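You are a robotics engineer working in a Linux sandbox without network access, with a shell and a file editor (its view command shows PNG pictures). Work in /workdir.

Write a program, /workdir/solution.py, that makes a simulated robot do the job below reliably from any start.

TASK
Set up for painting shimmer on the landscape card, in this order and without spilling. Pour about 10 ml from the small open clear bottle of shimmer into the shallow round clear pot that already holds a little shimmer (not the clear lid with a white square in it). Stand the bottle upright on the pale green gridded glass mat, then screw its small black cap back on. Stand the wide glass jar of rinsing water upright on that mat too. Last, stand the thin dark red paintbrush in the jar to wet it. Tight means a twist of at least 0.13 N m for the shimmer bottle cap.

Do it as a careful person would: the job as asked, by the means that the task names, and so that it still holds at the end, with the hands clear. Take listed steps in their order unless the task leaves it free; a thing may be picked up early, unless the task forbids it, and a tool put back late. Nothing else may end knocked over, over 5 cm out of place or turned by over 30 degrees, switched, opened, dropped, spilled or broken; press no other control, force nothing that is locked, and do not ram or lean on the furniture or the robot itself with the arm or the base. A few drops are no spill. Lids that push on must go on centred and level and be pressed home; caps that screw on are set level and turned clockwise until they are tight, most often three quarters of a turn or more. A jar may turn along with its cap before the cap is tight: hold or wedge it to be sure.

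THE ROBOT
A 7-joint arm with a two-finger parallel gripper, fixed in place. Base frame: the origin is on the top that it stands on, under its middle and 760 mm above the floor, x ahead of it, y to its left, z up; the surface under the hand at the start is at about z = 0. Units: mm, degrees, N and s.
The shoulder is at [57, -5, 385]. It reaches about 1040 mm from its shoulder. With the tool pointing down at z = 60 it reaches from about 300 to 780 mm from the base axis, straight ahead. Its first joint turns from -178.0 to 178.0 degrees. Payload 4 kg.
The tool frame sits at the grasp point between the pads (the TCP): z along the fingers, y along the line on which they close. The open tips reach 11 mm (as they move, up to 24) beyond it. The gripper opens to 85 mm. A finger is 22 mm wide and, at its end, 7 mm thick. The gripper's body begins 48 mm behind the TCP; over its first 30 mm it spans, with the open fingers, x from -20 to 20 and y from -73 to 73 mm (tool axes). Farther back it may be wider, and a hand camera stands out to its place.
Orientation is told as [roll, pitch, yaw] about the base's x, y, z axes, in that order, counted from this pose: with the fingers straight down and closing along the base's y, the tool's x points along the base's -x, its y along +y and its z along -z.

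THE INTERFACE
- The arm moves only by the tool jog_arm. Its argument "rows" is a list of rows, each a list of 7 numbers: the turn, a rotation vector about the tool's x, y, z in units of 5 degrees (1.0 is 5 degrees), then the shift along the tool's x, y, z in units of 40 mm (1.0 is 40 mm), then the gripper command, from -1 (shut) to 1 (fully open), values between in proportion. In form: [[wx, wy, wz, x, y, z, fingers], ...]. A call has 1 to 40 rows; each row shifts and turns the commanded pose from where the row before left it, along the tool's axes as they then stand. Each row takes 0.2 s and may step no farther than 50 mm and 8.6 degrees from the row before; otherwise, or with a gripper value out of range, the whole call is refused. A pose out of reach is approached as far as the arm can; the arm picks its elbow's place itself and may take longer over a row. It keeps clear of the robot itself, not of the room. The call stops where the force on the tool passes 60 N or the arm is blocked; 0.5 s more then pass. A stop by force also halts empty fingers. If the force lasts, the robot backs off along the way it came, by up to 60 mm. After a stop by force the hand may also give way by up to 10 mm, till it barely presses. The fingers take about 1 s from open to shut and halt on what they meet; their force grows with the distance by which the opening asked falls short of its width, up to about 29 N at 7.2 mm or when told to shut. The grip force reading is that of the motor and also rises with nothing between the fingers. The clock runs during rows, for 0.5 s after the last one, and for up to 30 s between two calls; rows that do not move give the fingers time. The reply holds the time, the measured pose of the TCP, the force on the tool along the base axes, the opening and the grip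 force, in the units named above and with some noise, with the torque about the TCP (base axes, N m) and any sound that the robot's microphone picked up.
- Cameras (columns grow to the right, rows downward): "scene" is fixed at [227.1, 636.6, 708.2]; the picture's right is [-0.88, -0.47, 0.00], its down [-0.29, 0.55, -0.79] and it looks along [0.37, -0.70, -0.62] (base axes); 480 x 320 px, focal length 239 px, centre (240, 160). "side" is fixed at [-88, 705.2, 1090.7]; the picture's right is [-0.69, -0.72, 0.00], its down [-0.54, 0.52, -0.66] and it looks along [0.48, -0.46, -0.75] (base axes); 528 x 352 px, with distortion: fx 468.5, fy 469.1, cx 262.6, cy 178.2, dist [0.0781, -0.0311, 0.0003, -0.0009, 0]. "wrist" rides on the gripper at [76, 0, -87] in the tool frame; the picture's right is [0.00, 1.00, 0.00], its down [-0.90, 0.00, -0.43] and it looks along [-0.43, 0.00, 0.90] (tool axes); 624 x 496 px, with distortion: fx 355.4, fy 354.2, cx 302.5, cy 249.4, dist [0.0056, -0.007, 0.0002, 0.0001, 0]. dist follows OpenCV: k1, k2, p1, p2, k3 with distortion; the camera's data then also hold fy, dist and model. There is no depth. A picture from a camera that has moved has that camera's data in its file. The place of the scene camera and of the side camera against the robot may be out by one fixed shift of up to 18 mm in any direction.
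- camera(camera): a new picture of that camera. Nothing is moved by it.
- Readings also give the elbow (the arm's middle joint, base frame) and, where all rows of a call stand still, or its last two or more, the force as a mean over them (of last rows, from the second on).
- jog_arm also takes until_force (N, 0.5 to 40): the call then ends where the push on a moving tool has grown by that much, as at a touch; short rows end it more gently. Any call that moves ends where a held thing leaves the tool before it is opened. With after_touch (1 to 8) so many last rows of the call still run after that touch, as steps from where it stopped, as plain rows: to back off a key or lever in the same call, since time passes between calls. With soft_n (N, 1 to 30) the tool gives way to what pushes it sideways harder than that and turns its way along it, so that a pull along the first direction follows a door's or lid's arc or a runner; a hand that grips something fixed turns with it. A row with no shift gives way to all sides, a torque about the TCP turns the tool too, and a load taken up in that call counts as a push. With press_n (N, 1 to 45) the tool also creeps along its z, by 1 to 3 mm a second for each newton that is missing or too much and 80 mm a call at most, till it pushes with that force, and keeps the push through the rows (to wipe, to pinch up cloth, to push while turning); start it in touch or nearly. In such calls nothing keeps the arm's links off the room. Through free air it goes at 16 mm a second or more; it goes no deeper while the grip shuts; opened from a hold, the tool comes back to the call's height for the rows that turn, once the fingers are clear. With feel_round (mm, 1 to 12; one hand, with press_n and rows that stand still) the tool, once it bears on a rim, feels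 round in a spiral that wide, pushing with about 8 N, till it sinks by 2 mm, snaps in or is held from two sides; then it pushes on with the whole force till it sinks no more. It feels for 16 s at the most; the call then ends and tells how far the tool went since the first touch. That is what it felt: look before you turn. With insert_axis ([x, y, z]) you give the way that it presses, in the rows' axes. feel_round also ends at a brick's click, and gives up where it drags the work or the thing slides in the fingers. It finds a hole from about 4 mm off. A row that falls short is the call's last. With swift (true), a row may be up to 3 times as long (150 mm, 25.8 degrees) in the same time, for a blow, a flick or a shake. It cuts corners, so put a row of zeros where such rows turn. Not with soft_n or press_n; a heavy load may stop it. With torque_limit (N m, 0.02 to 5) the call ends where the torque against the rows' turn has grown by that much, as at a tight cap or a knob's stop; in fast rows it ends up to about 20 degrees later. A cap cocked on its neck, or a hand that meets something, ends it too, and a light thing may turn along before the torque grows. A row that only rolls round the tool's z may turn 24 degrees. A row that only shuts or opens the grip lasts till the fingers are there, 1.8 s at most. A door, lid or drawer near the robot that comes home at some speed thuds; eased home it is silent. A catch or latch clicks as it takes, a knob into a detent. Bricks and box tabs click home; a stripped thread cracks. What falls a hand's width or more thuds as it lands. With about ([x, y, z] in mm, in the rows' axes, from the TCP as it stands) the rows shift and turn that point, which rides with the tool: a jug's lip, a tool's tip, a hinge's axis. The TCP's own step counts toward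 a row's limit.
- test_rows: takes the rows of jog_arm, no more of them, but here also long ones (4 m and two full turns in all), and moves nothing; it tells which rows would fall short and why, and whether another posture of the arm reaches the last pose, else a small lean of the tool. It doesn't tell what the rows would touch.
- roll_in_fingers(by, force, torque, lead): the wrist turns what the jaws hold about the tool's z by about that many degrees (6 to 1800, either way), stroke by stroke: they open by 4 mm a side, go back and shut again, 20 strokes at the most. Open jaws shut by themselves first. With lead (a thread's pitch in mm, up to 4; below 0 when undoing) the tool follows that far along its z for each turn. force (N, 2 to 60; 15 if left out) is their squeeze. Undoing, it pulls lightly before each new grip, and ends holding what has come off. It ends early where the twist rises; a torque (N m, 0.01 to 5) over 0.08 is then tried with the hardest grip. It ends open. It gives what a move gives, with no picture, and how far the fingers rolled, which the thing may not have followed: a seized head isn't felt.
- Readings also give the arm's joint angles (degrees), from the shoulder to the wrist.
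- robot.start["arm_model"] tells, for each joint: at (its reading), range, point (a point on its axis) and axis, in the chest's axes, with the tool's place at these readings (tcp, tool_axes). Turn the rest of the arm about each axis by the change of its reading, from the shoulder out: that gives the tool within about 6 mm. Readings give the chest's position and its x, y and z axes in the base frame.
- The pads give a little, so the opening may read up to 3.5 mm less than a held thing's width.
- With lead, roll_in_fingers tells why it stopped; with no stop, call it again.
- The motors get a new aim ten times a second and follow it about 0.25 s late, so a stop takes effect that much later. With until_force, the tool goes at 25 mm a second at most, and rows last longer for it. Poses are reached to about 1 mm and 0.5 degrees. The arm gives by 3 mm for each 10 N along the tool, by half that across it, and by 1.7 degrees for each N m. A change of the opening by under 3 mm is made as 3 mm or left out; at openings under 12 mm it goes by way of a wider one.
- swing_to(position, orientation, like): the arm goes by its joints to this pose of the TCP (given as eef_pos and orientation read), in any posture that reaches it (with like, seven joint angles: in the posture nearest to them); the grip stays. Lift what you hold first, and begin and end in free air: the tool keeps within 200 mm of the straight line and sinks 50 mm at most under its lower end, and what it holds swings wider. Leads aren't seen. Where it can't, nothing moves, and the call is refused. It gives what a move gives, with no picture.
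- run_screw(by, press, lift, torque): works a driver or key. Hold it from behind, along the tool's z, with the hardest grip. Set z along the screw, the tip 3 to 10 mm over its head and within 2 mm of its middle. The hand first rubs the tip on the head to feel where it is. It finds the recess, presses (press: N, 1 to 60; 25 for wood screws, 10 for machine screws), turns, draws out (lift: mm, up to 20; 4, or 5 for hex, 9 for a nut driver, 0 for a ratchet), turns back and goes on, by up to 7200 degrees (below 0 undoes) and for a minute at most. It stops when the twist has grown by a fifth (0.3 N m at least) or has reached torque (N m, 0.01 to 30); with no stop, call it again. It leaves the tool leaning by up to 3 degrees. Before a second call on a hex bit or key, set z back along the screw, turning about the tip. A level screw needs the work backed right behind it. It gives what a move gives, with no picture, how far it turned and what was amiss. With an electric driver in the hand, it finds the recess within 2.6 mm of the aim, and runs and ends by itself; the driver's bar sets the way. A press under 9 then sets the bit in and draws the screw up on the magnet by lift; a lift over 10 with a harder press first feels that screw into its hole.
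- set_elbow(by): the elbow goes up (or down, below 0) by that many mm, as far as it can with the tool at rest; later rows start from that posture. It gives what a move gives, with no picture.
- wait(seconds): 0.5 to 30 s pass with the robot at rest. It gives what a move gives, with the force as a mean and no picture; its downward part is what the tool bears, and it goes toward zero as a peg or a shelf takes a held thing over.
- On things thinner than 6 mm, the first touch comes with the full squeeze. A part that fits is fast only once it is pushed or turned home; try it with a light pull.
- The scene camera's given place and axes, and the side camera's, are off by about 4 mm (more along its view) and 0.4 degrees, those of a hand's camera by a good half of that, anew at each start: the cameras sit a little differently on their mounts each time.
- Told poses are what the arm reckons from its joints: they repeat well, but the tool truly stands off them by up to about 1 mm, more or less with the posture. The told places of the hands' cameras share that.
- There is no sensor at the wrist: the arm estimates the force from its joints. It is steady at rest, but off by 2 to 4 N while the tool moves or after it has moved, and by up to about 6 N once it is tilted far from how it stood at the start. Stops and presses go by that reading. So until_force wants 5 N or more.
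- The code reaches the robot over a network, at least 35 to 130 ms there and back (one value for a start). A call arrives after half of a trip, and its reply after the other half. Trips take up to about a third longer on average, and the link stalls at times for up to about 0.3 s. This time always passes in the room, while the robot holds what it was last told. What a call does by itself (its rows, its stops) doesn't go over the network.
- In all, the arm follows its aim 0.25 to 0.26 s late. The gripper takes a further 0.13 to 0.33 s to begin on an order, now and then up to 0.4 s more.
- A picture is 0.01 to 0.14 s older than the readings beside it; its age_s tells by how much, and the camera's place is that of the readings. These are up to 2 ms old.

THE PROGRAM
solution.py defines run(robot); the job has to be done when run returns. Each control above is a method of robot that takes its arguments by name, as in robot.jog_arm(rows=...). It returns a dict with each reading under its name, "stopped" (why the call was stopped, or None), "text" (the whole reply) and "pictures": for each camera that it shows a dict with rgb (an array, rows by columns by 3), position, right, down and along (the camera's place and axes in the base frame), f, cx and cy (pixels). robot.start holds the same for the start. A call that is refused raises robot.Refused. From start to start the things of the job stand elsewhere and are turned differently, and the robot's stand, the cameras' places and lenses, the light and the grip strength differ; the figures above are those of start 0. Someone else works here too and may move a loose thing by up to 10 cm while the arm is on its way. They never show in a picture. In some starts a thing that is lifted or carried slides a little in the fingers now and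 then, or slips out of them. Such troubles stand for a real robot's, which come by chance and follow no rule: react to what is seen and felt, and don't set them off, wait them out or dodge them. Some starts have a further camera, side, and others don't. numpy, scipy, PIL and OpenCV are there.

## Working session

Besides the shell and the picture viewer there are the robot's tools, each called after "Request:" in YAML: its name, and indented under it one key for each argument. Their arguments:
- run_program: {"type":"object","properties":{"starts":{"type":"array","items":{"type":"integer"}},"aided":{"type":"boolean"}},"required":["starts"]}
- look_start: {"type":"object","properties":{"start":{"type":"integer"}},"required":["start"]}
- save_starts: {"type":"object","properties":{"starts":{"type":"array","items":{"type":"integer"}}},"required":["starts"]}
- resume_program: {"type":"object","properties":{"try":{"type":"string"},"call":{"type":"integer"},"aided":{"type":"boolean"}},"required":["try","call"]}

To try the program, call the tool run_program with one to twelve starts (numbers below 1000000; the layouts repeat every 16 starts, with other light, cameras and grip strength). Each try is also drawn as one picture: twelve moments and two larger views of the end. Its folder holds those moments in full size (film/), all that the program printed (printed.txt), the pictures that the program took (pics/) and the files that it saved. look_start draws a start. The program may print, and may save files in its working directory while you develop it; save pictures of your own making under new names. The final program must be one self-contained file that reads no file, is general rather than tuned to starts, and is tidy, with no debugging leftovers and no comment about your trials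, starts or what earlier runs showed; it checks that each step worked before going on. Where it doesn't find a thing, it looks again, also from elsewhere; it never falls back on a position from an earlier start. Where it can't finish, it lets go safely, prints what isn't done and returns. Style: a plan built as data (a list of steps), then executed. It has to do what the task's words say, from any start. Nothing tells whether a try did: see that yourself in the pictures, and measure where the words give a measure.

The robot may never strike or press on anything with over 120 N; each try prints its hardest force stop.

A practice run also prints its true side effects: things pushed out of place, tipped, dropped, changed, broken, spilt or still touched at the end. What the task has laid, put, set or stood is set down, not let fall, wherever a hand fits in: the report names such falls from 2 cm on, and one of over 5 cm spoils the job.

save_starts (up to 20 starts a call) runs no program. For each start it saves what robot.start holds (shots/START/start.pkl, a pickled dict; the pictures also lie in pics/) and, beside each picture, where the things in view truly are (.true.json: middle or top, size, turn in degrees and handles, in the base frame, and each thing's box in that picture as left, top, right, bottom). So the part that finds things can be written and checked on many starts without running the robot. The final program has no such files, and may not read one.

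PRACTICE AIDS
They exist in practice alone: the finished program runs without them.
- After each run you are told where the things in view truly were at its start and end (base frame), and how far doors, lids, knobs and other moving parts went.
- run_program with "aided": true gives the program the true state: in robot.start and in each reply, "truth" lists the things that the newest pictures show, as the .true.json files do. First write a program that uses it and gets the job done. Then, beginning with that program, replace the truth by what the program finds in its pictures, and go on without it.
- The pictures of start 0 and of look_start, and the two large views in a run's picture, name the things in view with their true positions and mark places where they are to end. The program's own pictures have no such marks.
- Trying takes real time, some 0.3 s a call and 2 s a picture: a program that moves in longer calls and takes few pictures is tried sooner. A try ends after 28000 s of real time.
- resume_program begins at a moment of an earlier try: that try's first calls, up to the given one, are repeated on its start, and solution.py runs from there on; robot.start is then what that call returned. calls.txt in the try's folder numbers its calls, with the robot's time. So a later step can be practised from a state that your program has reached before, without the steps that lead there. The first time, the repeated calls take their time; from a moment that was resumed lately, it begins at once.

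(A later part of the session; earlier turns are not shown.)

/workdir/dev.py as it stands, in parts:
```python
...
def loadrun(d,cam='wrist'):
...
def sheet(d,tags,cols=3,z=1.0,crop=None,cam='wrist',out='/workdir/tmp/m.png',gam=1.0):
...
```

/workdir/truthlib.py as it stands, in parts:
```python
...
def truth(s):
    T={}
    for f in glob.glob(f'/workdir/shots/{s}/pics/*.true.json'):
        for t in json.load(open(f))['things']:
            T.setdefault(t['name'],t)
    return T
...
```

```bash
cd /workdir; ls; ls src runs; cat src/0_head.py src/a_geometry.py
```

```text
__pycache__
cam0.py
dev.py
exp1.py
kin0.py
lib0.py
mont.py
pics
runs
shots
solution.py
src
start0
tmp
truthlib.py
runs:
002_start1
003_start1
004_start1
005_start1
006_start17
008_start0
008_start3

src:
0_head.py
a_geometry.py
b_shots.py
d_pilot.py
import functools
from dataclasses import dataclass

import cv2
import numpy as np
from scipy import ndimage, optimize
from scipy.spatial.transform import Rotation


# ---------------------------------------------------------------- geometry

UP = np.array([0.0, 0.0, 1.0])
FINGERS_DOWN = np.diag([-1.0, 1.0, -1.0])


class Trouble(Exception):
    """A step cannot be finished."""


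def unit(v):
    return v / np.linalg.norm(v, axis=-1, keepdims=True)


def turn(vector):
    """Rotation matrix of a rotation vector in degrees."""
    return Rotation.from_rotvec(vector, degrees=True).as_matrix()


def along(heading):
    """Level unit vector(s) of a heading in degrees."""
    a = np.radians(heading)
    return np.stack([np.cos(a), np.sin(a), np.zeros_like(a)], -1)


def heading_of(v):
    return np.degrees(np.arctan2(v[1], v[0]))


def wrap(angle):
    return (angle + 180.0) % 360.0 - 180.0


def at_height(point, z):
    return np.array([point[0], point[1], z], float)


def apart(a, b):
    """Level distance between points."""
    return np.linalg.norm(np.asarray(a)[..., :2] - np.asarray(b)[..., :2], axis=-1)


def frame(origin, axes=np.eye(3)):
    pose = np.eye(4)
    pose[:3, :3], pose[:3, 3] = axes, origin
    return pose


def shifted(pose, shift):
    return frame(pose[:3, 3] + shift, pose[:3, :3])


def backed(pose, distance):
    """The pose drawn back along the fingers."""
    return shifted(pose, -distance * pose[:3, 2])


def raised(pose, z):
    """The pose lifted to at least this height."""
    return shifted(pose, max(0.0, z - pose[2, 3]) * UP)


def placed(pose, points):
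    return np.asarray(points) @ pose[:3, :3].T + pose[:3, 3]


def hand_pose(point, heading, lean=0.0):
    """Fingers lean from straight down towards the heading; the camera is on the heading's side."""
    ahead, a = along(heading), np.radians(lean)
    z = ahead * np.sin(a) - UP * np.cos(a)
    x = ahead * np.cos(a) + UP * np.sin(a)
    return frame(point, np.column_stack([x, np.cross(z, x), z]))


def route(start, stops, step=40.0, swivel=8.0):
    """Evenly spaced poses from start (left out) through the stops."""
    poses = []
    for stop in stops:
        shift = stop[:3, 3] - start[:3, 3]
        spin = Rotation.from_matrix(stop[:3, :3] @ start[:3, :3].T).as_rotvec(degrees=True)
        count = max(1, int(np.ceil(max(np.linalg.norm(shift) / step, np.linalg.norm(spin) / swivel))))
        parts = np.arange(1, count + 1)[:, None] / count
        leg = np.tile(np.eye(4), (count, 1, 1))
        leg[:, :3, :3] = turn(parts * spin) @ start[:3, :3]
        leg[:, :3, 3] = start[:3, 3] + parts * shift
        poses.append(leg)
        start = stop
    return np.concatenate(poses)


def fingertip(gap):
    """How far the tips reach beyond the TCP at this opening."""
    return float(np.interp(gap, [0, 20, 37, 60, 72, 85], [24, 24, 22.5, 19, 16, 11]))


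def hand_boxes(gap):
    """The hand as boxes (x, y and z ranges) in the tool frame; the first four are the fingers."""
    tip, half = fingertip(gap), gap / 2
    boxes = [[(-11, 11), sorted((s * half, s * (half + 13))), (tip - 38, tip)] for s in (-1, 1)]
    boxes += [[(-16, 16), sorted((s * half, s * (half + 31))), (tip - 62, tip - 38)] for s in (-1, 1)]
    wide = 61 + 0.15 * gap
    return np.array(boxes + [
        [(-20, 20), (-wide, wide), (-100, -48)],
        [(-36, 36), (-36, 36), (-320, -100)],
        [(-57, -33), (-17, 17), (-123, -85)],
        [(36, 98), (-15, 15), (-125, -84)],
        [(35, 81), (-48, 48), (-169, -139)],
    ], float)


@functools.lru_cache(maxsize=None)
def hand_points(gap):
    """Points on the surface of the hand, in the tool frame."""
    points = []
    for box in hand_boxes(gap):
        spacing = 7 if box[2, 1] > -80 else 16
        ticks = [np.linspace(lo, hi, int((hi - lo) // spacing) + 2) for lo, hi in box]
        grid = np.stack(np.meshgrid(*ticks), -1).reshape(-1, 3)
        points.append(grid[((grid == box[:, 0]) | (grid == box[:, 1])).any(1)])
    return np.concatenate(points)


# ---------------------------------------------------------------- the arm


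class Chain:
    """Kinematics for many postures at once. Like the arm, it follows a path with the least joint motion."""

    def __init__(self, start):
        model = start["arm_model"]
        chest = frame(start["chest position"], np.array(start["chest axes"]).T)
        self.zero = np.array(model["at"])
        self.limits = np.array(model["range"])
        self.points = placed(chest, model["point"])
        self.axes = unit(np.array(model["axis"]) @ chest[:3, :3].T)
        self.tool = chest @ frame(model["tcp"], np.array(model["tool_axes"]).T)
        self.foot = at_height(self.points[0], 0.0)

    def forward(self, q):
        """Tool axes, TCP, and each joint's point and axis."""
        angles = np.radians(q - self.zero)
        spin, shift = np.tile(np.eye(3), (len(q), 1, 1)), np.zeros((len(q), 3))
        points, axes = [], []
        for point, axis, a in zip(self.points, self.axes, angles.T[:, :, None, None]):
            points.append(spin @ point + shift)
            axes.append(spin @ axis)
            cross = np.cross(np.eye(3), axis)
            spin = spin @ (np.eye(3) + np.sin(a) * cross + (1 - np.cos(a)) * (cross @ cross))
            shift = points[-1] - spin @ point
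        return spin @ self.tool[:3, :3], spin @ self.tool[:3, 3] + shift, np.stack(points, 1), np.stack(axes, 1)

    def step(self, q, goal):
        """One Newton step towards the goal: new postures, the miss before it in mm, and the elbows' heights."""
        spin, tcp, points, axes = self.forward(q)
        twist = Rotation.from_matrix(goal[:3, :3] @ spin.transpose(0, 2, 1)).as_rotvec()
        error = np.hstack([goal[:3, 3] - tcp, 300 * twist])
        jac = np.concatenate([np.cross(axes, tcp[:, None] - points), 300 * axes], 2)
        move = jac @ np.linalg.solve(jac.transpose(0, 2, 1) @ jac + 25 * np.eye(6), error[..., None])
        move = np.degrees(move[..., 0])
        move *= np.minimum(1, 30 / (np.abs(move).max(1, keepdims=True) + 1e-9))
        return q + move, np.linalg.norm(error, axis=1), points[:, 3, 2]

    def room(self, q, elbow):
        """Degrees to spare before a joint's end, a singular posture or a low elbow."""
        ends = np.minimum(q - self.limits[:, 0], self.limits[:, 1] - q).min(1)
        return np.min([ends, np.abs(q[:, 5]) - 12, q[:, 3] - 10, q[:, 1] - 2, (elbow - 230) / 4], 0)

    def postures(self, pose):
        """Postures that reach the pose, with the elbow swung to either side and the wrist either way round."""
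        bearing = heading_of(pose[:3, 3] - self.foot)
        q = np.array([[bearing + 0.42 * swing, 35 + 0.3 * abs(swing), swing, 85, 0, 60, 0]
                      for swing in np.arange(-105.0, 106.0, 15.0)])
        spin, _, _, axes = self.forward(q)
        forearm, want = -axes[:, 4], pose[:3, 2]
        hinge = np.cross(forearm, want)
        q[:, 4] += np.degrees(np.arctan2((np.cross(axes[:, 5], hinge) * axes[:, 4]).sum(1), (axes[:, 5] * hinge).sum(1)))
        q[:, 5] = np.degrees(np.arccos(np.clip(forearm @ want, -1, 1)))
        spin, _, _, axes = self.forward(q)
        q[:, 6] += np.degrees(np.arctan2((np.cross(spin[:, :, 0], pose[:3, 0]) * axes[:, 6]).sum(1), spin[:, :, 0] @ pose[:3, 0]))
        for _ in range(14):
            q, miss, _ = self.step(q, pose)
        q = q[miss < 1]
        return wrap(np.vstack([q, q * [1, 1, 1, 1, 1, -1, 1] + [0, 0, 0, 0, 180, 0, 180]]))

    def follow(self, q, path, need=0.0):
        """Where each posture ends up along the path, and the least room that it has on the way."""
        q, room = np.array(q, float), np.full(len(q), np.inf)
        for goal in path:
            live = room > need
            if not live.any():
                break
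            near, _, _ = self.step(q[live], goal)
            near, miss, elbow = self.step(near, goal)
            smooth = (miss < 15) & (np.abs(near - q[live]).max(1) < 30)
            room[live] = np.minimum(room[live], np.where(smooth, self.room(near, elbow), -90))
            q[live] = near
        return q, room


class Arm:
    """The robot's controls, in terms of tool poses in the base frame."""

    def __init__(self, robot):
        self.robot = robot
        self.reading = robot.start
        self.chain = Chain(robot.start)
        self.opening = robot.start["finger_gap"]

    @property
    def pose(self):
        axes = Rotation.from_euler("xyz", self.reading["orientation"], degrees=True).as_matrix()
        return frame(self.reading["eef_pos"], axes @ FINGERS_DOWN)

    @property
    def joints(self):
        return np.array(self.reading["joint angles"])

    @property
    def gap(self):
        return self.reading["finger_gap"]

    def rows(self, path):
        rows, last = [], self.pose
        fingers = float(np.clip(self.opening / 42.5 - 1, -1, 1))
        for pose in path:
            change = np.linalg.inv(last) @ pose
            spin = Rotation.from_matrix(change[:3, :3]).as_rotvec(degrees=True)
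            rows.append([*(spin / 5).tolist(), *(change[:3, 3] / 40).tolist(), fingers])
            last = pose
        return rows

    def jog(self, path, **options):
        """Runs a path; gives the reason if it was stopped."""
        for first in range(0, len(path), 40):
            self.reading = self.robot.jog_arm(rows=self.rows(path[first:first + 40]), **options)
            if self.reading["stopped"]:
                break
        return self.reading["stopped"]

    def off(self, pose):
        """Distance and angle from the tool to a pose."""
        change = np.linalg.inv(self.pose) @ pose
        return np.linalg.norm(change[:3, 3]), np.degrees(Rotation.from_matrix(change[:3, :3]).magnitude())

    def move(self, *stops, step=40.0, swivel=8.0):
        """Moves through free air and checks that the tool arrived."""
        stopped = self.jog(route(self.pose, stops, step, swivel))
        distance, angle = self.off(stops[-1])
        if stopped or distance > 6 or angle > 4:
            raise Trouble(f"the arm did not get through ({stopped or 'out of reach'})")

    def settle(self, pose, within=0.4):
        """Trims the last fraction of a millimetre and of a degree."""
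        for _ in range(4):
            distance, angle = self.off(pose)
            if distance < within and angle < within / 2:
                break
            self.move(pose)

    def swing(self, pose, posture):
        angles = Rotation.from_matrix(pose[:3, :3] @ FINGERS_DOWN).as_euler("xyz", degrees=True)
        self.reading = self.robot.swing_to(position=pose[:3, 3].tolist(), orientation=angles.tolist(),
                                           like=posture.tolist())

    def grip(self, opening):
        self.opening = opening
        self.jog([self.pose])

    def wait(self, seconds):
        self.reading = self.robot.wait(seconds=seconds)
```

```bash
cd /workdir; cat src/b_shots.py src/d_pilot.py dev.py truthlib.py solution.py exp1.py
```

```text
# ---------------------------------------------------------------- pictures

MAT_SIDE, MAT_TOP = 356.0, 5.0
LENS = np.array([76.0, 0.0, -87.0])
LENS_TILT = 25.4


def lattice(centre, half, cell, z=0.0):
    """A level square grid of points; rows run along y and columns along x."""
    ticks = cell * np.arange(-round(half / cell), round(half / cell) + 1)
    x, y = np.meshgrid(centre[0] + ticks, centre[1] + ticks)
    return np.dstack([x, y, np.full_like(x, z)])


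def blurred(image, sigma):
    return cv2.GaussianBlur(np.asarray(image, np.float32), (0, 0), sigma)


def disc(radius):
    return cv2.getStructuringElement(cv2.MORPH_ELLIPSE, (2 * round(radius) + 1,) * 2)


class Shot:
    """A picture with its camera. `tones` holds log brightness, green over red, and green over blue."""

    def __init__(self, picture, tool=None, gap=None):
        self.rgb = np.ascontiguousarray(picture["rgb"])
        self.told = frame(picture["position"], np.column_stack([picture[k] for k in ("right", "down", "along")]))
        self.camera, self.tool = self.told, tool
        self.focal = np.array([picture["f"], picture.get("fy", picture["f"])])
        self.middle = np.array([picture["cx"], picture["cy"]])
        self.dist = np.array(picture.get("dist", np.zeros(5)), float)
        red, green, blue = np.log(self.rgb.astype(np.float32) + 6).transpose(2, 0, 1)
        self.tones = np.dstack([(red + green + blue) / 3, green - red, green - blue])
        self.clear = np.ones(self.rgb.shape[:2], np.uint8)
        if tool is not None:
            for box in hand_boxes(gap)[:5]:
                self.hide(placed(tool, np.stack(np.meshgrid(*(box + [-3, 3])), -1).reshape(-1, 3)))

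    @property
    def eye(self):
        return self.camera[:3, 3]

    def hide(self, points):
        """Leaves out the part of the picture that these points enclose."""
        seen = (points - self.eye) @ self.camera[:3, :3]
        pixels = seen[:, :2] / np.maximum(seen[:, 2:], 2.0) * self.focal + self.middle
        cv2.fillConvexPoly(self.clear, cv2.convexHull(pixels.astype(np.int32)), 0)

    def project(self, points):
        seen = (points - self.eye) @ self.camera[:3, :3]
        x, y = np.moveaxis(seen[..., :2] / np.maximum(seen[..., 2:], 1e-3), -1, 0)
        rr = np.minimum(x * x + y * y, 3.0)
        k1, k2, p1, p2, k3 = self.dist
        gain = 1 + rr * (k1 + rr * (k2 + rr * k3))
        bent = np.stack([x * gain + 2 * p1 * x * y + p2 * (rr + 2 * x * x),
                         y * gain + 2 * p2 * x * y + p1 * (rr + 2 * y * y)], -1)
        return np.where((rr < 3.0)[..., None], bent * self.focal + self.middle, -99.0)

    def sample(self, points, image=None):
        """The tones (or another image) at a 2D array of points, and which of them are in view."""
        pixels = self.project(points).astype(np.float32)
        values = cv2.remap(self.tones if image is None else image, pixels, None, cv2.INTER_LINEAR,
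                           borderMode=cv2.BORDER_REPLICATE)
        return values, cv2.remap(self.clear, pixels, None, cv2.INTER_NEAREST) > 0


@dataclass
class Mat:
    centre: np.ndarray
    heading: float

    def inside(self, points):
        """How far points lie within the mat's outline (below 0 outside)."""
        local = (np.asarray(points) - self.centre) @ turn(self.heading * UP)
        return MAT_SIDE / 2 - np.abs(local[..., :2]).max(-1)

    def floor(self, point):
        """Height of the surface under a point."""
        return MAT_TOP if self.inside(point) > 0 else 0.0


def find_mat(shots, around, reach):
    """The pale square on the dark desk, or None."""
    cell = 5.0
    grid = lattice(around, reach, cell, MAT_TOP)
    slopes, count = np.zeros(grid.shape[:2] + (2,), np.float32), np.zeros(grid.shape[:2], np.float32)
    for shot in shots:
        tones, seen = shot.sample(grid)
        seen = cv2.erode(seen.astype(np.uint8), disc(3))
        slope = np.dstack(np.gradient(blurred(tones[..., 0], 2.0))[::-1])
        slopes += seen[..., None] * slope / (np.linalg.norm(slope, axis=2, keepdims=True) + 0.06)
        count += seen
    slopes /= np.maximum(count, 1)[..., None]
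    half = int(0.72 * MAT_SIDE / cell)
    run = np.linspace(-0.45, 0.45, 64)[:, None] * MAT_SIDE
    best, found = 0.25, None
    for heading in np.arange(0.0, 90.0, 2.0):
        kernel = np.zeros((2 * half + 1, 2 * half + 1, 2), np.float32)
        for side in heading + np.arange(0, 360, 90):
            edge = np.rint((along(side) * MAT_SIDE / 2 + run * along(side + 90)) / cell).astype(int) + half
            np.add.at(kernel, (edge[:, 1], edge[:, 0]), -along(side)[:2] / (4 * len(run)))
        score = sum(cv2.filter2D(slopes[..., k], -1, kernel[..., k], borderType=cv2.BORDER_CONSTANT) for k in (0, 1))
        if score.max() > best:
            best, found = score.max(), Mat(grid.reshape(-1, 3)[score.argmax()], heading)
    return found


def viewing_poses(target, azimuth, slant, distance):
    """The two hand poses that show the target, clear of the fingers, from this far off along this line of sight."""
    eye = target - distance * (along(azimuth) * np.sin(np.radians(slant)) - UP * np.cos(np.radians(slant)))
    poses = [hand_pose(eye, azimuth + 180, LENS_TILT / 2 - slant), hand_pose(eye, azimuth, LENS_TILT / 2 + slant)]
    return [pose @ frame(-LENS) for pose in poses]
# ---------------------------------------------------------------- getting about

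CRUISE = 170.0
WRIST_TO_TCP = 310.0


class Pilot:
    """Takes the hand from place to place, changing the arm's posture in free air where that is needed."""

    def __init__(self, arm, bearing):
        self.arm, self.chain, self.bearing = arm, arm.chain, bearing

    def hub(self, pose):
        """The same attitude with the wrist drawn in and up, where the hand can swing freely."""
        out, reach = along(self.bearing), WRIST_TO_TCP * pose[:3, 2]
        wrist = self.chain.foot + (380 + 0.8 * max(0.0, -reach @ out)) * out + 560 * UP
        return frame(wrist + reach, pose[:3, :3])

    def ways(self, goal, rate=None):
        """Ways to the goal as (room, stops, posture to swing to or None), the direct one first."""
        def rated(q, start, stops):
            q, room = self.chain.follow(q, route(start, stops))
            live = room > 0
            if rate and live.any():
                room[live] = np.minimum(room[live], rate(q[live]))
            return room

        here, over = self.arm.pose, raised(goal, CRUISE)
        stops = [raised(here, CRUISE), over, goal]
        yield rated(self.arm.joints[None], here, stops)[0], stops, None
        hub = self.hub(goal)
        postures = self.chain.postures(hub)
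        if len(postures):
            room = rated(postures, hub, [over, goal])
            best = np.argmax(np.minimum(room, 25) - np.abs(postures - self.arm.joints).max(1) / 60)
            yield room[best], [over, goal], postures[best]

    def way(self, goal, rate=None, need=8.0):
        return next((way for way in self.ways(goal, rate) if way[0] > need), None)

    def take(self, way):
        _, stops, posture = way
        if posture is not None:
            self.arm.jog(route(self.arm.pose, [raised(self.arm.pose, CRUISE), self.hub(self.arm.pose)]))
            self.arm.swing(self.hub(stops[-1]), posture)
        self.arm.move(*stops)

    def visit(self, goals):
        """Goes to the first of these poses that can be reached, by preference without a change of posture."""
        ways = [way for way in map(self.way, goals) if way]
        if ways:
            self.take(min(ways, key=lambda way: way[2] is not None))
        return bool(ways)
"development helpers: loads src parts, logs calls, saves pictures"
import glob,pickle,time,sys,os
for _f in sorted(glob.glob('/workdir/src/*.py')): exec(compile(open(_f).read(),_f,'exec'),globals())
class Spy:
    def __init__(s,robot,verbose=True):
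        s._r=robot; s.start=robot.start; s.Refused=robot.Refused; s.n=0; s.last=robot.start; s.verbose=verbose; s.tag=''; s.truth={}
        s.note(robot.start)
    def note(s,l):
        for t in l.get('truth') or []: s.truth[t['name']]=t
    def __getattr__(s,name):
        def f(**k):
            l=getattr(s._r,name)(**k); s.n+=1; s.note(l)
            if name=='camera':
                c=k['camera']; pic=dict(l['pictures'][c]); pic.pop('rgb')
                pickle.dump(dict(pic=pic,reading={a:b for a,b in s.last.items() if a in('eef_pos','orientation','finger_gap','time','joint angles')},truth=l.get('truth'),tag=s.tag),open(f'{s.n:03d}_{c}.pkl','wb'))
                if s.verbose: print(f'#{s.n} camera {c} {s.tag}')
            elif 'eef_pos' in l:
                s.last=l
                extra=[x for x in l['text'].split('\n') if not x.startswith(('time','eef','orient','wrist_f','moment','finger_gap','grip_f','joint','elbow','chest'))]
                if s.verbose: print(f'#{s.n}',name,{a:b for a,b in k.items() if a not in('rows','position','orientation','like')} or '',len(k.get('rows',[])),'t',l['time'],l['eef_pos'],l['orientation'],'F',l['wrist_force'],'M',l['moment'],'gap',l['finger_gap'],l['grip_force'],'q',[round(x) for x in l['joint angles']],*extra)
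            elif s.verbose: print(f'#{s.n}',name,l['text'][:300])
            return l
        return f
    def pic(s,tag,cam='wrist'):
        s.tag=tag; l=s.camera(camera=cam); s.tag=''; return l
    def at(s,name):
        t=s.truth[name]; return np.array([*t['centre'][:2],t['foot_top_z'][0]],float)
    def show(s,*names):
        for n in names:
            t=s.truth.get(n); print('   TRUTH',n,t and (t['centre'],t['yaw'],t['tilt'],t['foot_top_z'],{k:v for k,v in t.items() if k not in('name','centre','size','yaw','tilt','foot_top_z')}))
def loadrun(d,cam='wrist'):
    out=[]
    pngs=sorted(glob.glob(f'{d}/pics/*_{cam}.png'),key=lambda f:int(os.path.basename(f).split('_')[0]))
    pk=sorted(glob.glob(f'{d}/*_{cam}.pkl')); pngs=pngs[len(pngs)-len(pk):]
    for f,png in zip(pk,pngs):
        x=pickle.load(open(f,'rb')); x['n']=int(os.path.basename(f).split('_')[0])
        x['pic']['rgb']=cv2.imread(png)[...,::-1].copy()
        r=x['reading']; x['pose']=frame(r['eef_pos'],Rotation.from_euler('xyz',r['orientation'],degrees=True).as_matrix()@FINGERS_DOWN)
        x['T']={t['name']:t for t in x['truth'] or []}
        out.append(x)
    return out

def sheet(d,tags,cols=3,z=1.0,crop=None,cam='wrist',out='/workdir/tmp/m.png',gam=1.0):
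    from mont import mont
    if os.path.exists(out): os.remove(out)
    L=loadrun(d,cam); ims=[]
    for t in tags:
        for x in L:
            if x['tag']==t or x['n']==t:
                i=x['pic']['rgb'][...,::-1]
                if crop: i=i[crop[1]:crop[3],crop[0]:crop[2]]
                i=cv2.resize((255*(i/255.)**gam).astype(np.uint8),None,fx=z,fy=z,interpolation=cv2.INTER_CUBIC if z>=1 else cv2.INTER_AREA)
                cv2.putText(i,f"{x['n']} {x['tag']}",(4,14),0,.5,(0,255,255)); ims.append(i)
    mont(ims,out,cols)
def crops(d,tags,name,half=45,out='/workdir/tmp/m.png',cols=4,px=440,gam=0.8,dz=0,show=True):
    "crops round a true thing, scaled alike"
    from cam0 import View as V
    from mont import mont
    ims=[]
    for x in loadrun(d) if isinstance(d,str) else d:
        if (tags is None or x['tag'] in tags or x['n'] in tags) and name in x['T']:
            v=V(x['pic']); c=np.array(x['T'][name]['centre'])+dz*UP; w=unit(c-v.o); rt=unit(np.cross(w,UP)) if abs(w[2])<.97 else v.A[0]; dn=np.cross(w,rt)
            a,b=np.meshgrid(np.linspace(-half,half,px),np.linspace(-half,half,px))
            i=(255*(v.sample(c+a[...,None]*rt+b[...,None]*dn)/255.)**gam).astype(np.uint8)[...,::-1].copy()
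            cv2.putText(i,f"{x['n']} {x['tag']}",(4,14),0,.5,(0,255,255)); ims.append(i)
    if show: mont(ims,out,cols)
    return ims
import json,glob,pickle,numpy as np
def truth(s):
    T={}
    for f in glob.glob(f'/workdir/shots/{s}/pics/*.true.json'):
        for t in json.load(open(f))['things']:
            T.setdefault(t['name'],t)
    return T
def start(s): return pickle.load(open(f'/workdir/shots/{s}/start.pkl','rb'))
import sys
sys.path.insert(0,'/workdir')
from dev import *
def run(robot):
    r=Spy(robot); a=Arm(r); st=robot.start
    sh=[Shot(p,*([a.pose,a.gap] if c=='wrist' else [])) for c,p in st['pictures'].items()]
    mat=find_mat(sh,[200,0],900)
    b=heading_of(mat.centre-a.chain.foot)
    P=Pilot(a,b)
    for i,(az,sl,d) in enumerate([(b-110,20,400),(b,15,300),(b+110,20,400)]):
        if P.visit(viewing_poses(mat.centre,az,sl,d)): r.pic(f'mat{i}')
        else: print('SKIP mat',i)
    for i in range(3,-5,-1):
        az=b+45*i; T=at_height(mat.centre+380*along(az),0)
        if apart(T,a.chain.foot)<200: continue
        if P.visit(viewing_poses(T,az,28,480)): r.pic(f'ring{i}')
        else: print('SKIP ring',i)
    for n,z in [('shimmer bottle',40),('rinsing jar',40),('shimmer bottle cap',7)]:
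        if n not in r.truth: print('SKIP no truth',n); continue
        T=r.at(n)+z*UP; m=r.truth['glass craft mat']; w=m['yaw']+90
        for k,(az,sl,d) in enumerate([(w-50,38,270),(w+50,38,270),(w,22,260)] if z>10 else [(b,12,200),(b+120,12,200)]):
            if P.visit(viewing_poses(T,az,sl,d)): r.pic(f'{n[-3:]}{k}')
            else: print('SKIP',n,k)
    print('\n'*300)
from dev import *
def pour_pose(pot,h2,lean,th,gz,z=42):
    d=along(h2); ax=np.cross(UP,d)
    G=hand_pose(np.array([0,0,gz]),h2,lean); lip=8*d+74*UP
    return frame(at_height(pot,z)-8*d,turn(ax*th))@frame(-lip)@G
def plan(chain,b,pot,gz=32,lean=45):
    h=heading_of(b-chain.foot)
    G=hand_pose(b+gz*UP,h,lean); hub=hand_pose(chain.foot+580*along(h)+280*UP,h,lean)
    q0=chain.postures(hub)
    q1,r1=chain.follow(q0,route(hub,[raised(backed(G,140),180),backed(G,140),G,raised(G,130)]))
    best=None
    for dh in range(-150,151,30):
        h2=h+dh
        P=[pour_pose(pot,h2,lean,0,gz,170),pour_pose(pot,h2,lean,60,gz,70),pour_pose(pot,h2,lean,88,gz)]
        q2,r2=chain.follow(q1,route(raised(G,130),P))
        r=np.minimum(r1,r2); i=r.argmax()
        print(dh,r.max().round(1),(r>5).sum(),q0[i].round(),q2[i].round())
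        if best is None or r[i]>best[0]: best=(r[i],q0[i],h2)
    return G,hub,best[1],best[2]
if __name__=='__main__':
    from truthlib import *
    for s in (1,5):
        T=truth(s); t=time.time()
        plan(Chain(start(s)),at_height(T['shimmer bottle']['centre'],0),np.array(T['clear shimmer pot']['centre'])); print(time.time()-t)
```

View /workdir/start0/pics/000_scene.png

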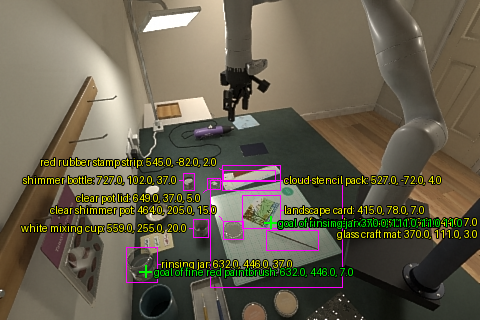

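View /workdir/start0/pics/000_side.png

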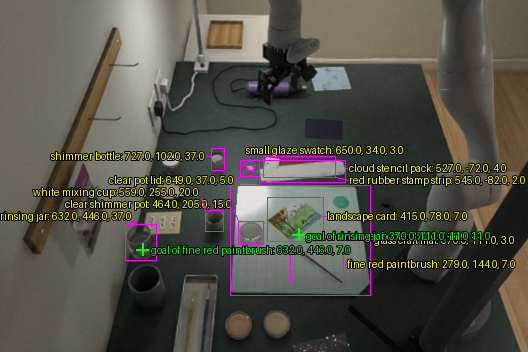

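```bash
cd /workdir; cat mont.py cam0.py; python -c "
from dev import *
L=loadrun('runs/008_start3'); print([x['tag'] for x in L])
sheet('runs/008_start3',[x['tag'] for x in L][:12],cols=4,z=0.7)
from truthlib import *
T=truth(3)
for k,v in T.items(): print(k,{a:b for a,b in v.items() if a not in ('name',)})
"
```

```text
import cv2,numpy as np,sys
def mont(files,out,cols=3,z=1.0,crop=None):
    ims=[cv2.imread(f) if isinstance(f,str) else f for f in files]
    if crop: ims=[i[crop[1]:crop[3],crop[0]:crop[2]] for i in ims]
    ims=[cv2.resize(i,None,fx=z,fy=z,interpolation=cv2.INTER_CUBIC if z>=1 else cv2.INTER_AREA) for i in ims]
    h=max(i.shape[0] for i in ims);w=max(i.shape[1] for i in ims)
    rows=-(-len(ims)//cols); M=np.zeros((h*rows,w*cols,3),np.uint8)
    for k,i in enumerate(ims): M[k//cols*h:k//cols*h+i.shape[0],k%cols*w:k%cols*w+i.shape[1]]=i
    cv2.imwrite(out,M)
if __name__=='__main__':
    crop=[int(x) for x in sys.argv[4].split(',')] if ',' in sys.argv[4] else None
    mont(sys.argv[5 if crop else 4:],sys.argv[1],int(sys.argv[2]),float(sys.argv[3]),crop)
import numpy as np,cv2,pickle
class View:
    def __init__(s,p):
        s.rgb=np.asarray(p['rgb']); s.o=np.array(p['position'],float)
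        s.A=np.array([p['right'],p['down'],p['along']],float)
        s.f=np.array([p['f'],p.get('fy',p['f'])]); s.c=np.array([p['cx'],p['cy']])-0.0
        s.k=np.array(p.get('dist',np.zeros(5)),float)
    def px(s,P):
        q=(np.asarray(P,float)-s.o)@s.A.T
        x,y=q[...,0]/q[...,2],q[...,1]/q[...,2]; r=x*x+y*y; k1,k2,p1,p2,k3=s.k
        g=1+r*(k1+r*(k2+r*k3))
        return np.stack([x*g+2*p1*x*y+p2*(r+2*x*x),y*g+p1*(r+2*y*y)+2*p2*x*y],-1)*s.f+s.c
    def sample(s,P,img=None,interp=cv2.INTER_CUBIC):
        u=s.px(P).astype(np.float32)
        return cv2.remap(s.rgb if img is None else img,u[...,0],u[...,1],interp)
def load(f):
    d=pickle.load(open(f,'rb')); v=View(d['pic']); v.d=d; return v
def side_view(v,c,w=25,z0=-5,z1=82,k=10,gam=0.6,grid=5):
    d=np.array([c[0]-v.o[0],c[1]-v.o[1],0]);d/=np.linalg.norm(d);u=np.array([d[1],-d[0],0])
    a,z=np.meshgrid(np.arange(-w,w,1/k),np.arange(z1,z0,-1/k))
    P=np.array([c[0],c[1],0])+a[...,None]*u+z[...,None]*[0,0,1]
    im=(255*(v.sample(P)/255.)**gam).astype(np.uint8)[...,::-1].copy()
    for zz in range(0,int(z1),grid):
        y=int((z1-zz)*k); cv2.line(im,(0,y),(25,y),(0,255,255)); cv2.putText(im,str(zz),(26,y+4),0,.4,(0,255,255))
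        for aa in range(-int(w)//grid*grid,int(w),grid): cv2.circle(im,(int((aa+w)*k),y),1,(0,0,255),-1)
    return im
['mat0', 'mat1', 'mat2', 'ring3', 'ring2', 'ring1', 'ring0', 'ring-1', 'ring-2', 'ring-3', 'tle0', 'tle2', 'jar0', 'jar2', 'cap0', 'cap1']
shimmer bottle {'centre': [489.0, 568.0, 37.0], 'size': [37.0, 37.0, 74.0], 'yaw': 20.0, 'tilt': 0, 'foot_top_z': [0.0, 74.0], 'box': [373, 340, 402, 386]}
clear shimmer pot {'centre': [508.0, 458.0, 15.0], 'size': [66.0, 66.0, 19.0], 'yaw': 103.0, 'tilt': 0, 'foot_top_z': [5.0, 24.0], 'box': [299, 344, 338, 379]}
glass craft mat {'centre': [383.0, 340.0, 3.0], 'size': [356.0, 356.0, 5.0], 'yaw': 0.0, 'tilt': 0, 'foot_top_z': [0.0, 5.0], 'box': [106, 184, 368, 381]}
rinsing jar {'centre': [306.0, 740.0, 37.0], 'size': [70.0, 70.0, 74.0], 'yaw': 71.0, 'tilt': 0, 'foot_top_z': [0.0, 74.0], 'box': [489, 231, 569, 297]}
fine red paintbrush {'centre': [292.0, 410.0, 7.0], 'size': [178.0, 5.0, 5.0], 'yaw': -85.0, 'tilt': 0, 'foot_top_z': [4.0, 11.0], 'box': [229, 239, 351, 250]}
sealed leaf stamp pack {'centre': [160.0, 758.0, 390.0], 'size': [110.0, 160.0, 6.0], 'yaw': 0.0, 'tilt': 91, 'foot_top_z': [309.0, 470.0]}
ochre pastel lid {'centre': [123.0, 401.0, 12.0], 'size': [63.0, 61.0, 10.0], 'yaw': 86.0, 'tilt': 0, 'foot_top_z': [7.0, 17.0], 'box': [254, 93, 305, 148]}
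peach pastel lid {'centre': [117.0, 492.0, 12.0], 'size': [63.0, 61.0, 10.0], 'yaw': 103.0, 'tilt': 0, 'foot_top_z': [7.0, 17.0], 'box': [328, 89, 381, 144]}
ochre pastel pan {'centre': [123.0, 401.0, 7.0], 'size': [61.0, 61.0, 13.0], 'yaw': 86.0, 'tilt': 0, 'foot_top_z': [0.0, 13.0], 'box': [255, 94, 304, 145]}
peach pastel pan {'centre': [117.0, 492.0, 7.0], 'size': [61.0, 61.0, 13.0], 'yaw': 103.0, 'tilt': 0, 'foot_top_z': [0.0, 13.0], 'box': [328, 89, 378, 142]}
blue paintbrush {'centre': [130.0, 573.0, 9.0], 'size': [195.0, 10.0, 10.0], 'yaw': 0.0, 'tilt': 1, 'foot_top_z': [2.0, 15.0], 'box': [407, 37, 433, 202]}
white brush tray {'centre': [130.0, 595.0, 7.0], 'size': [235.0, 85.0, 14.0], 'yaw': 0.0, 'tilt': 0, 'foot_top_z': [0.0, 14.0], 'box': [391, 15, 493, 218]}
yellow paintbrush {'centre': [130.0, 610.0, 8.0], 'size': [170.0, 8.0, 8.0], 'yaw': 0.0, 'tilt': 1, 'foot_top_z': [3.0, 13.0], 'box': [435, 50, 463, 194]}
empty cellophane sleeve {'centre': [51.0, 292.0, 1.0], 'corners': [[76.0, 365.0, 2.0], [-6.0, 345.0, 2.0], [26.0, 219.0, 0.0], [108.0, 239.0, 1.0]], 'top_z': 2.0, 'own_corners': [[26.0, 219.0, 0.0], [108.0, 239.0, 1.0], [76.0, 365.0, 2.0], [-6.0, 345.0, 2.0]], 'lies_open': 1.0, 'box': [119, -1, 249, 105]}
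```

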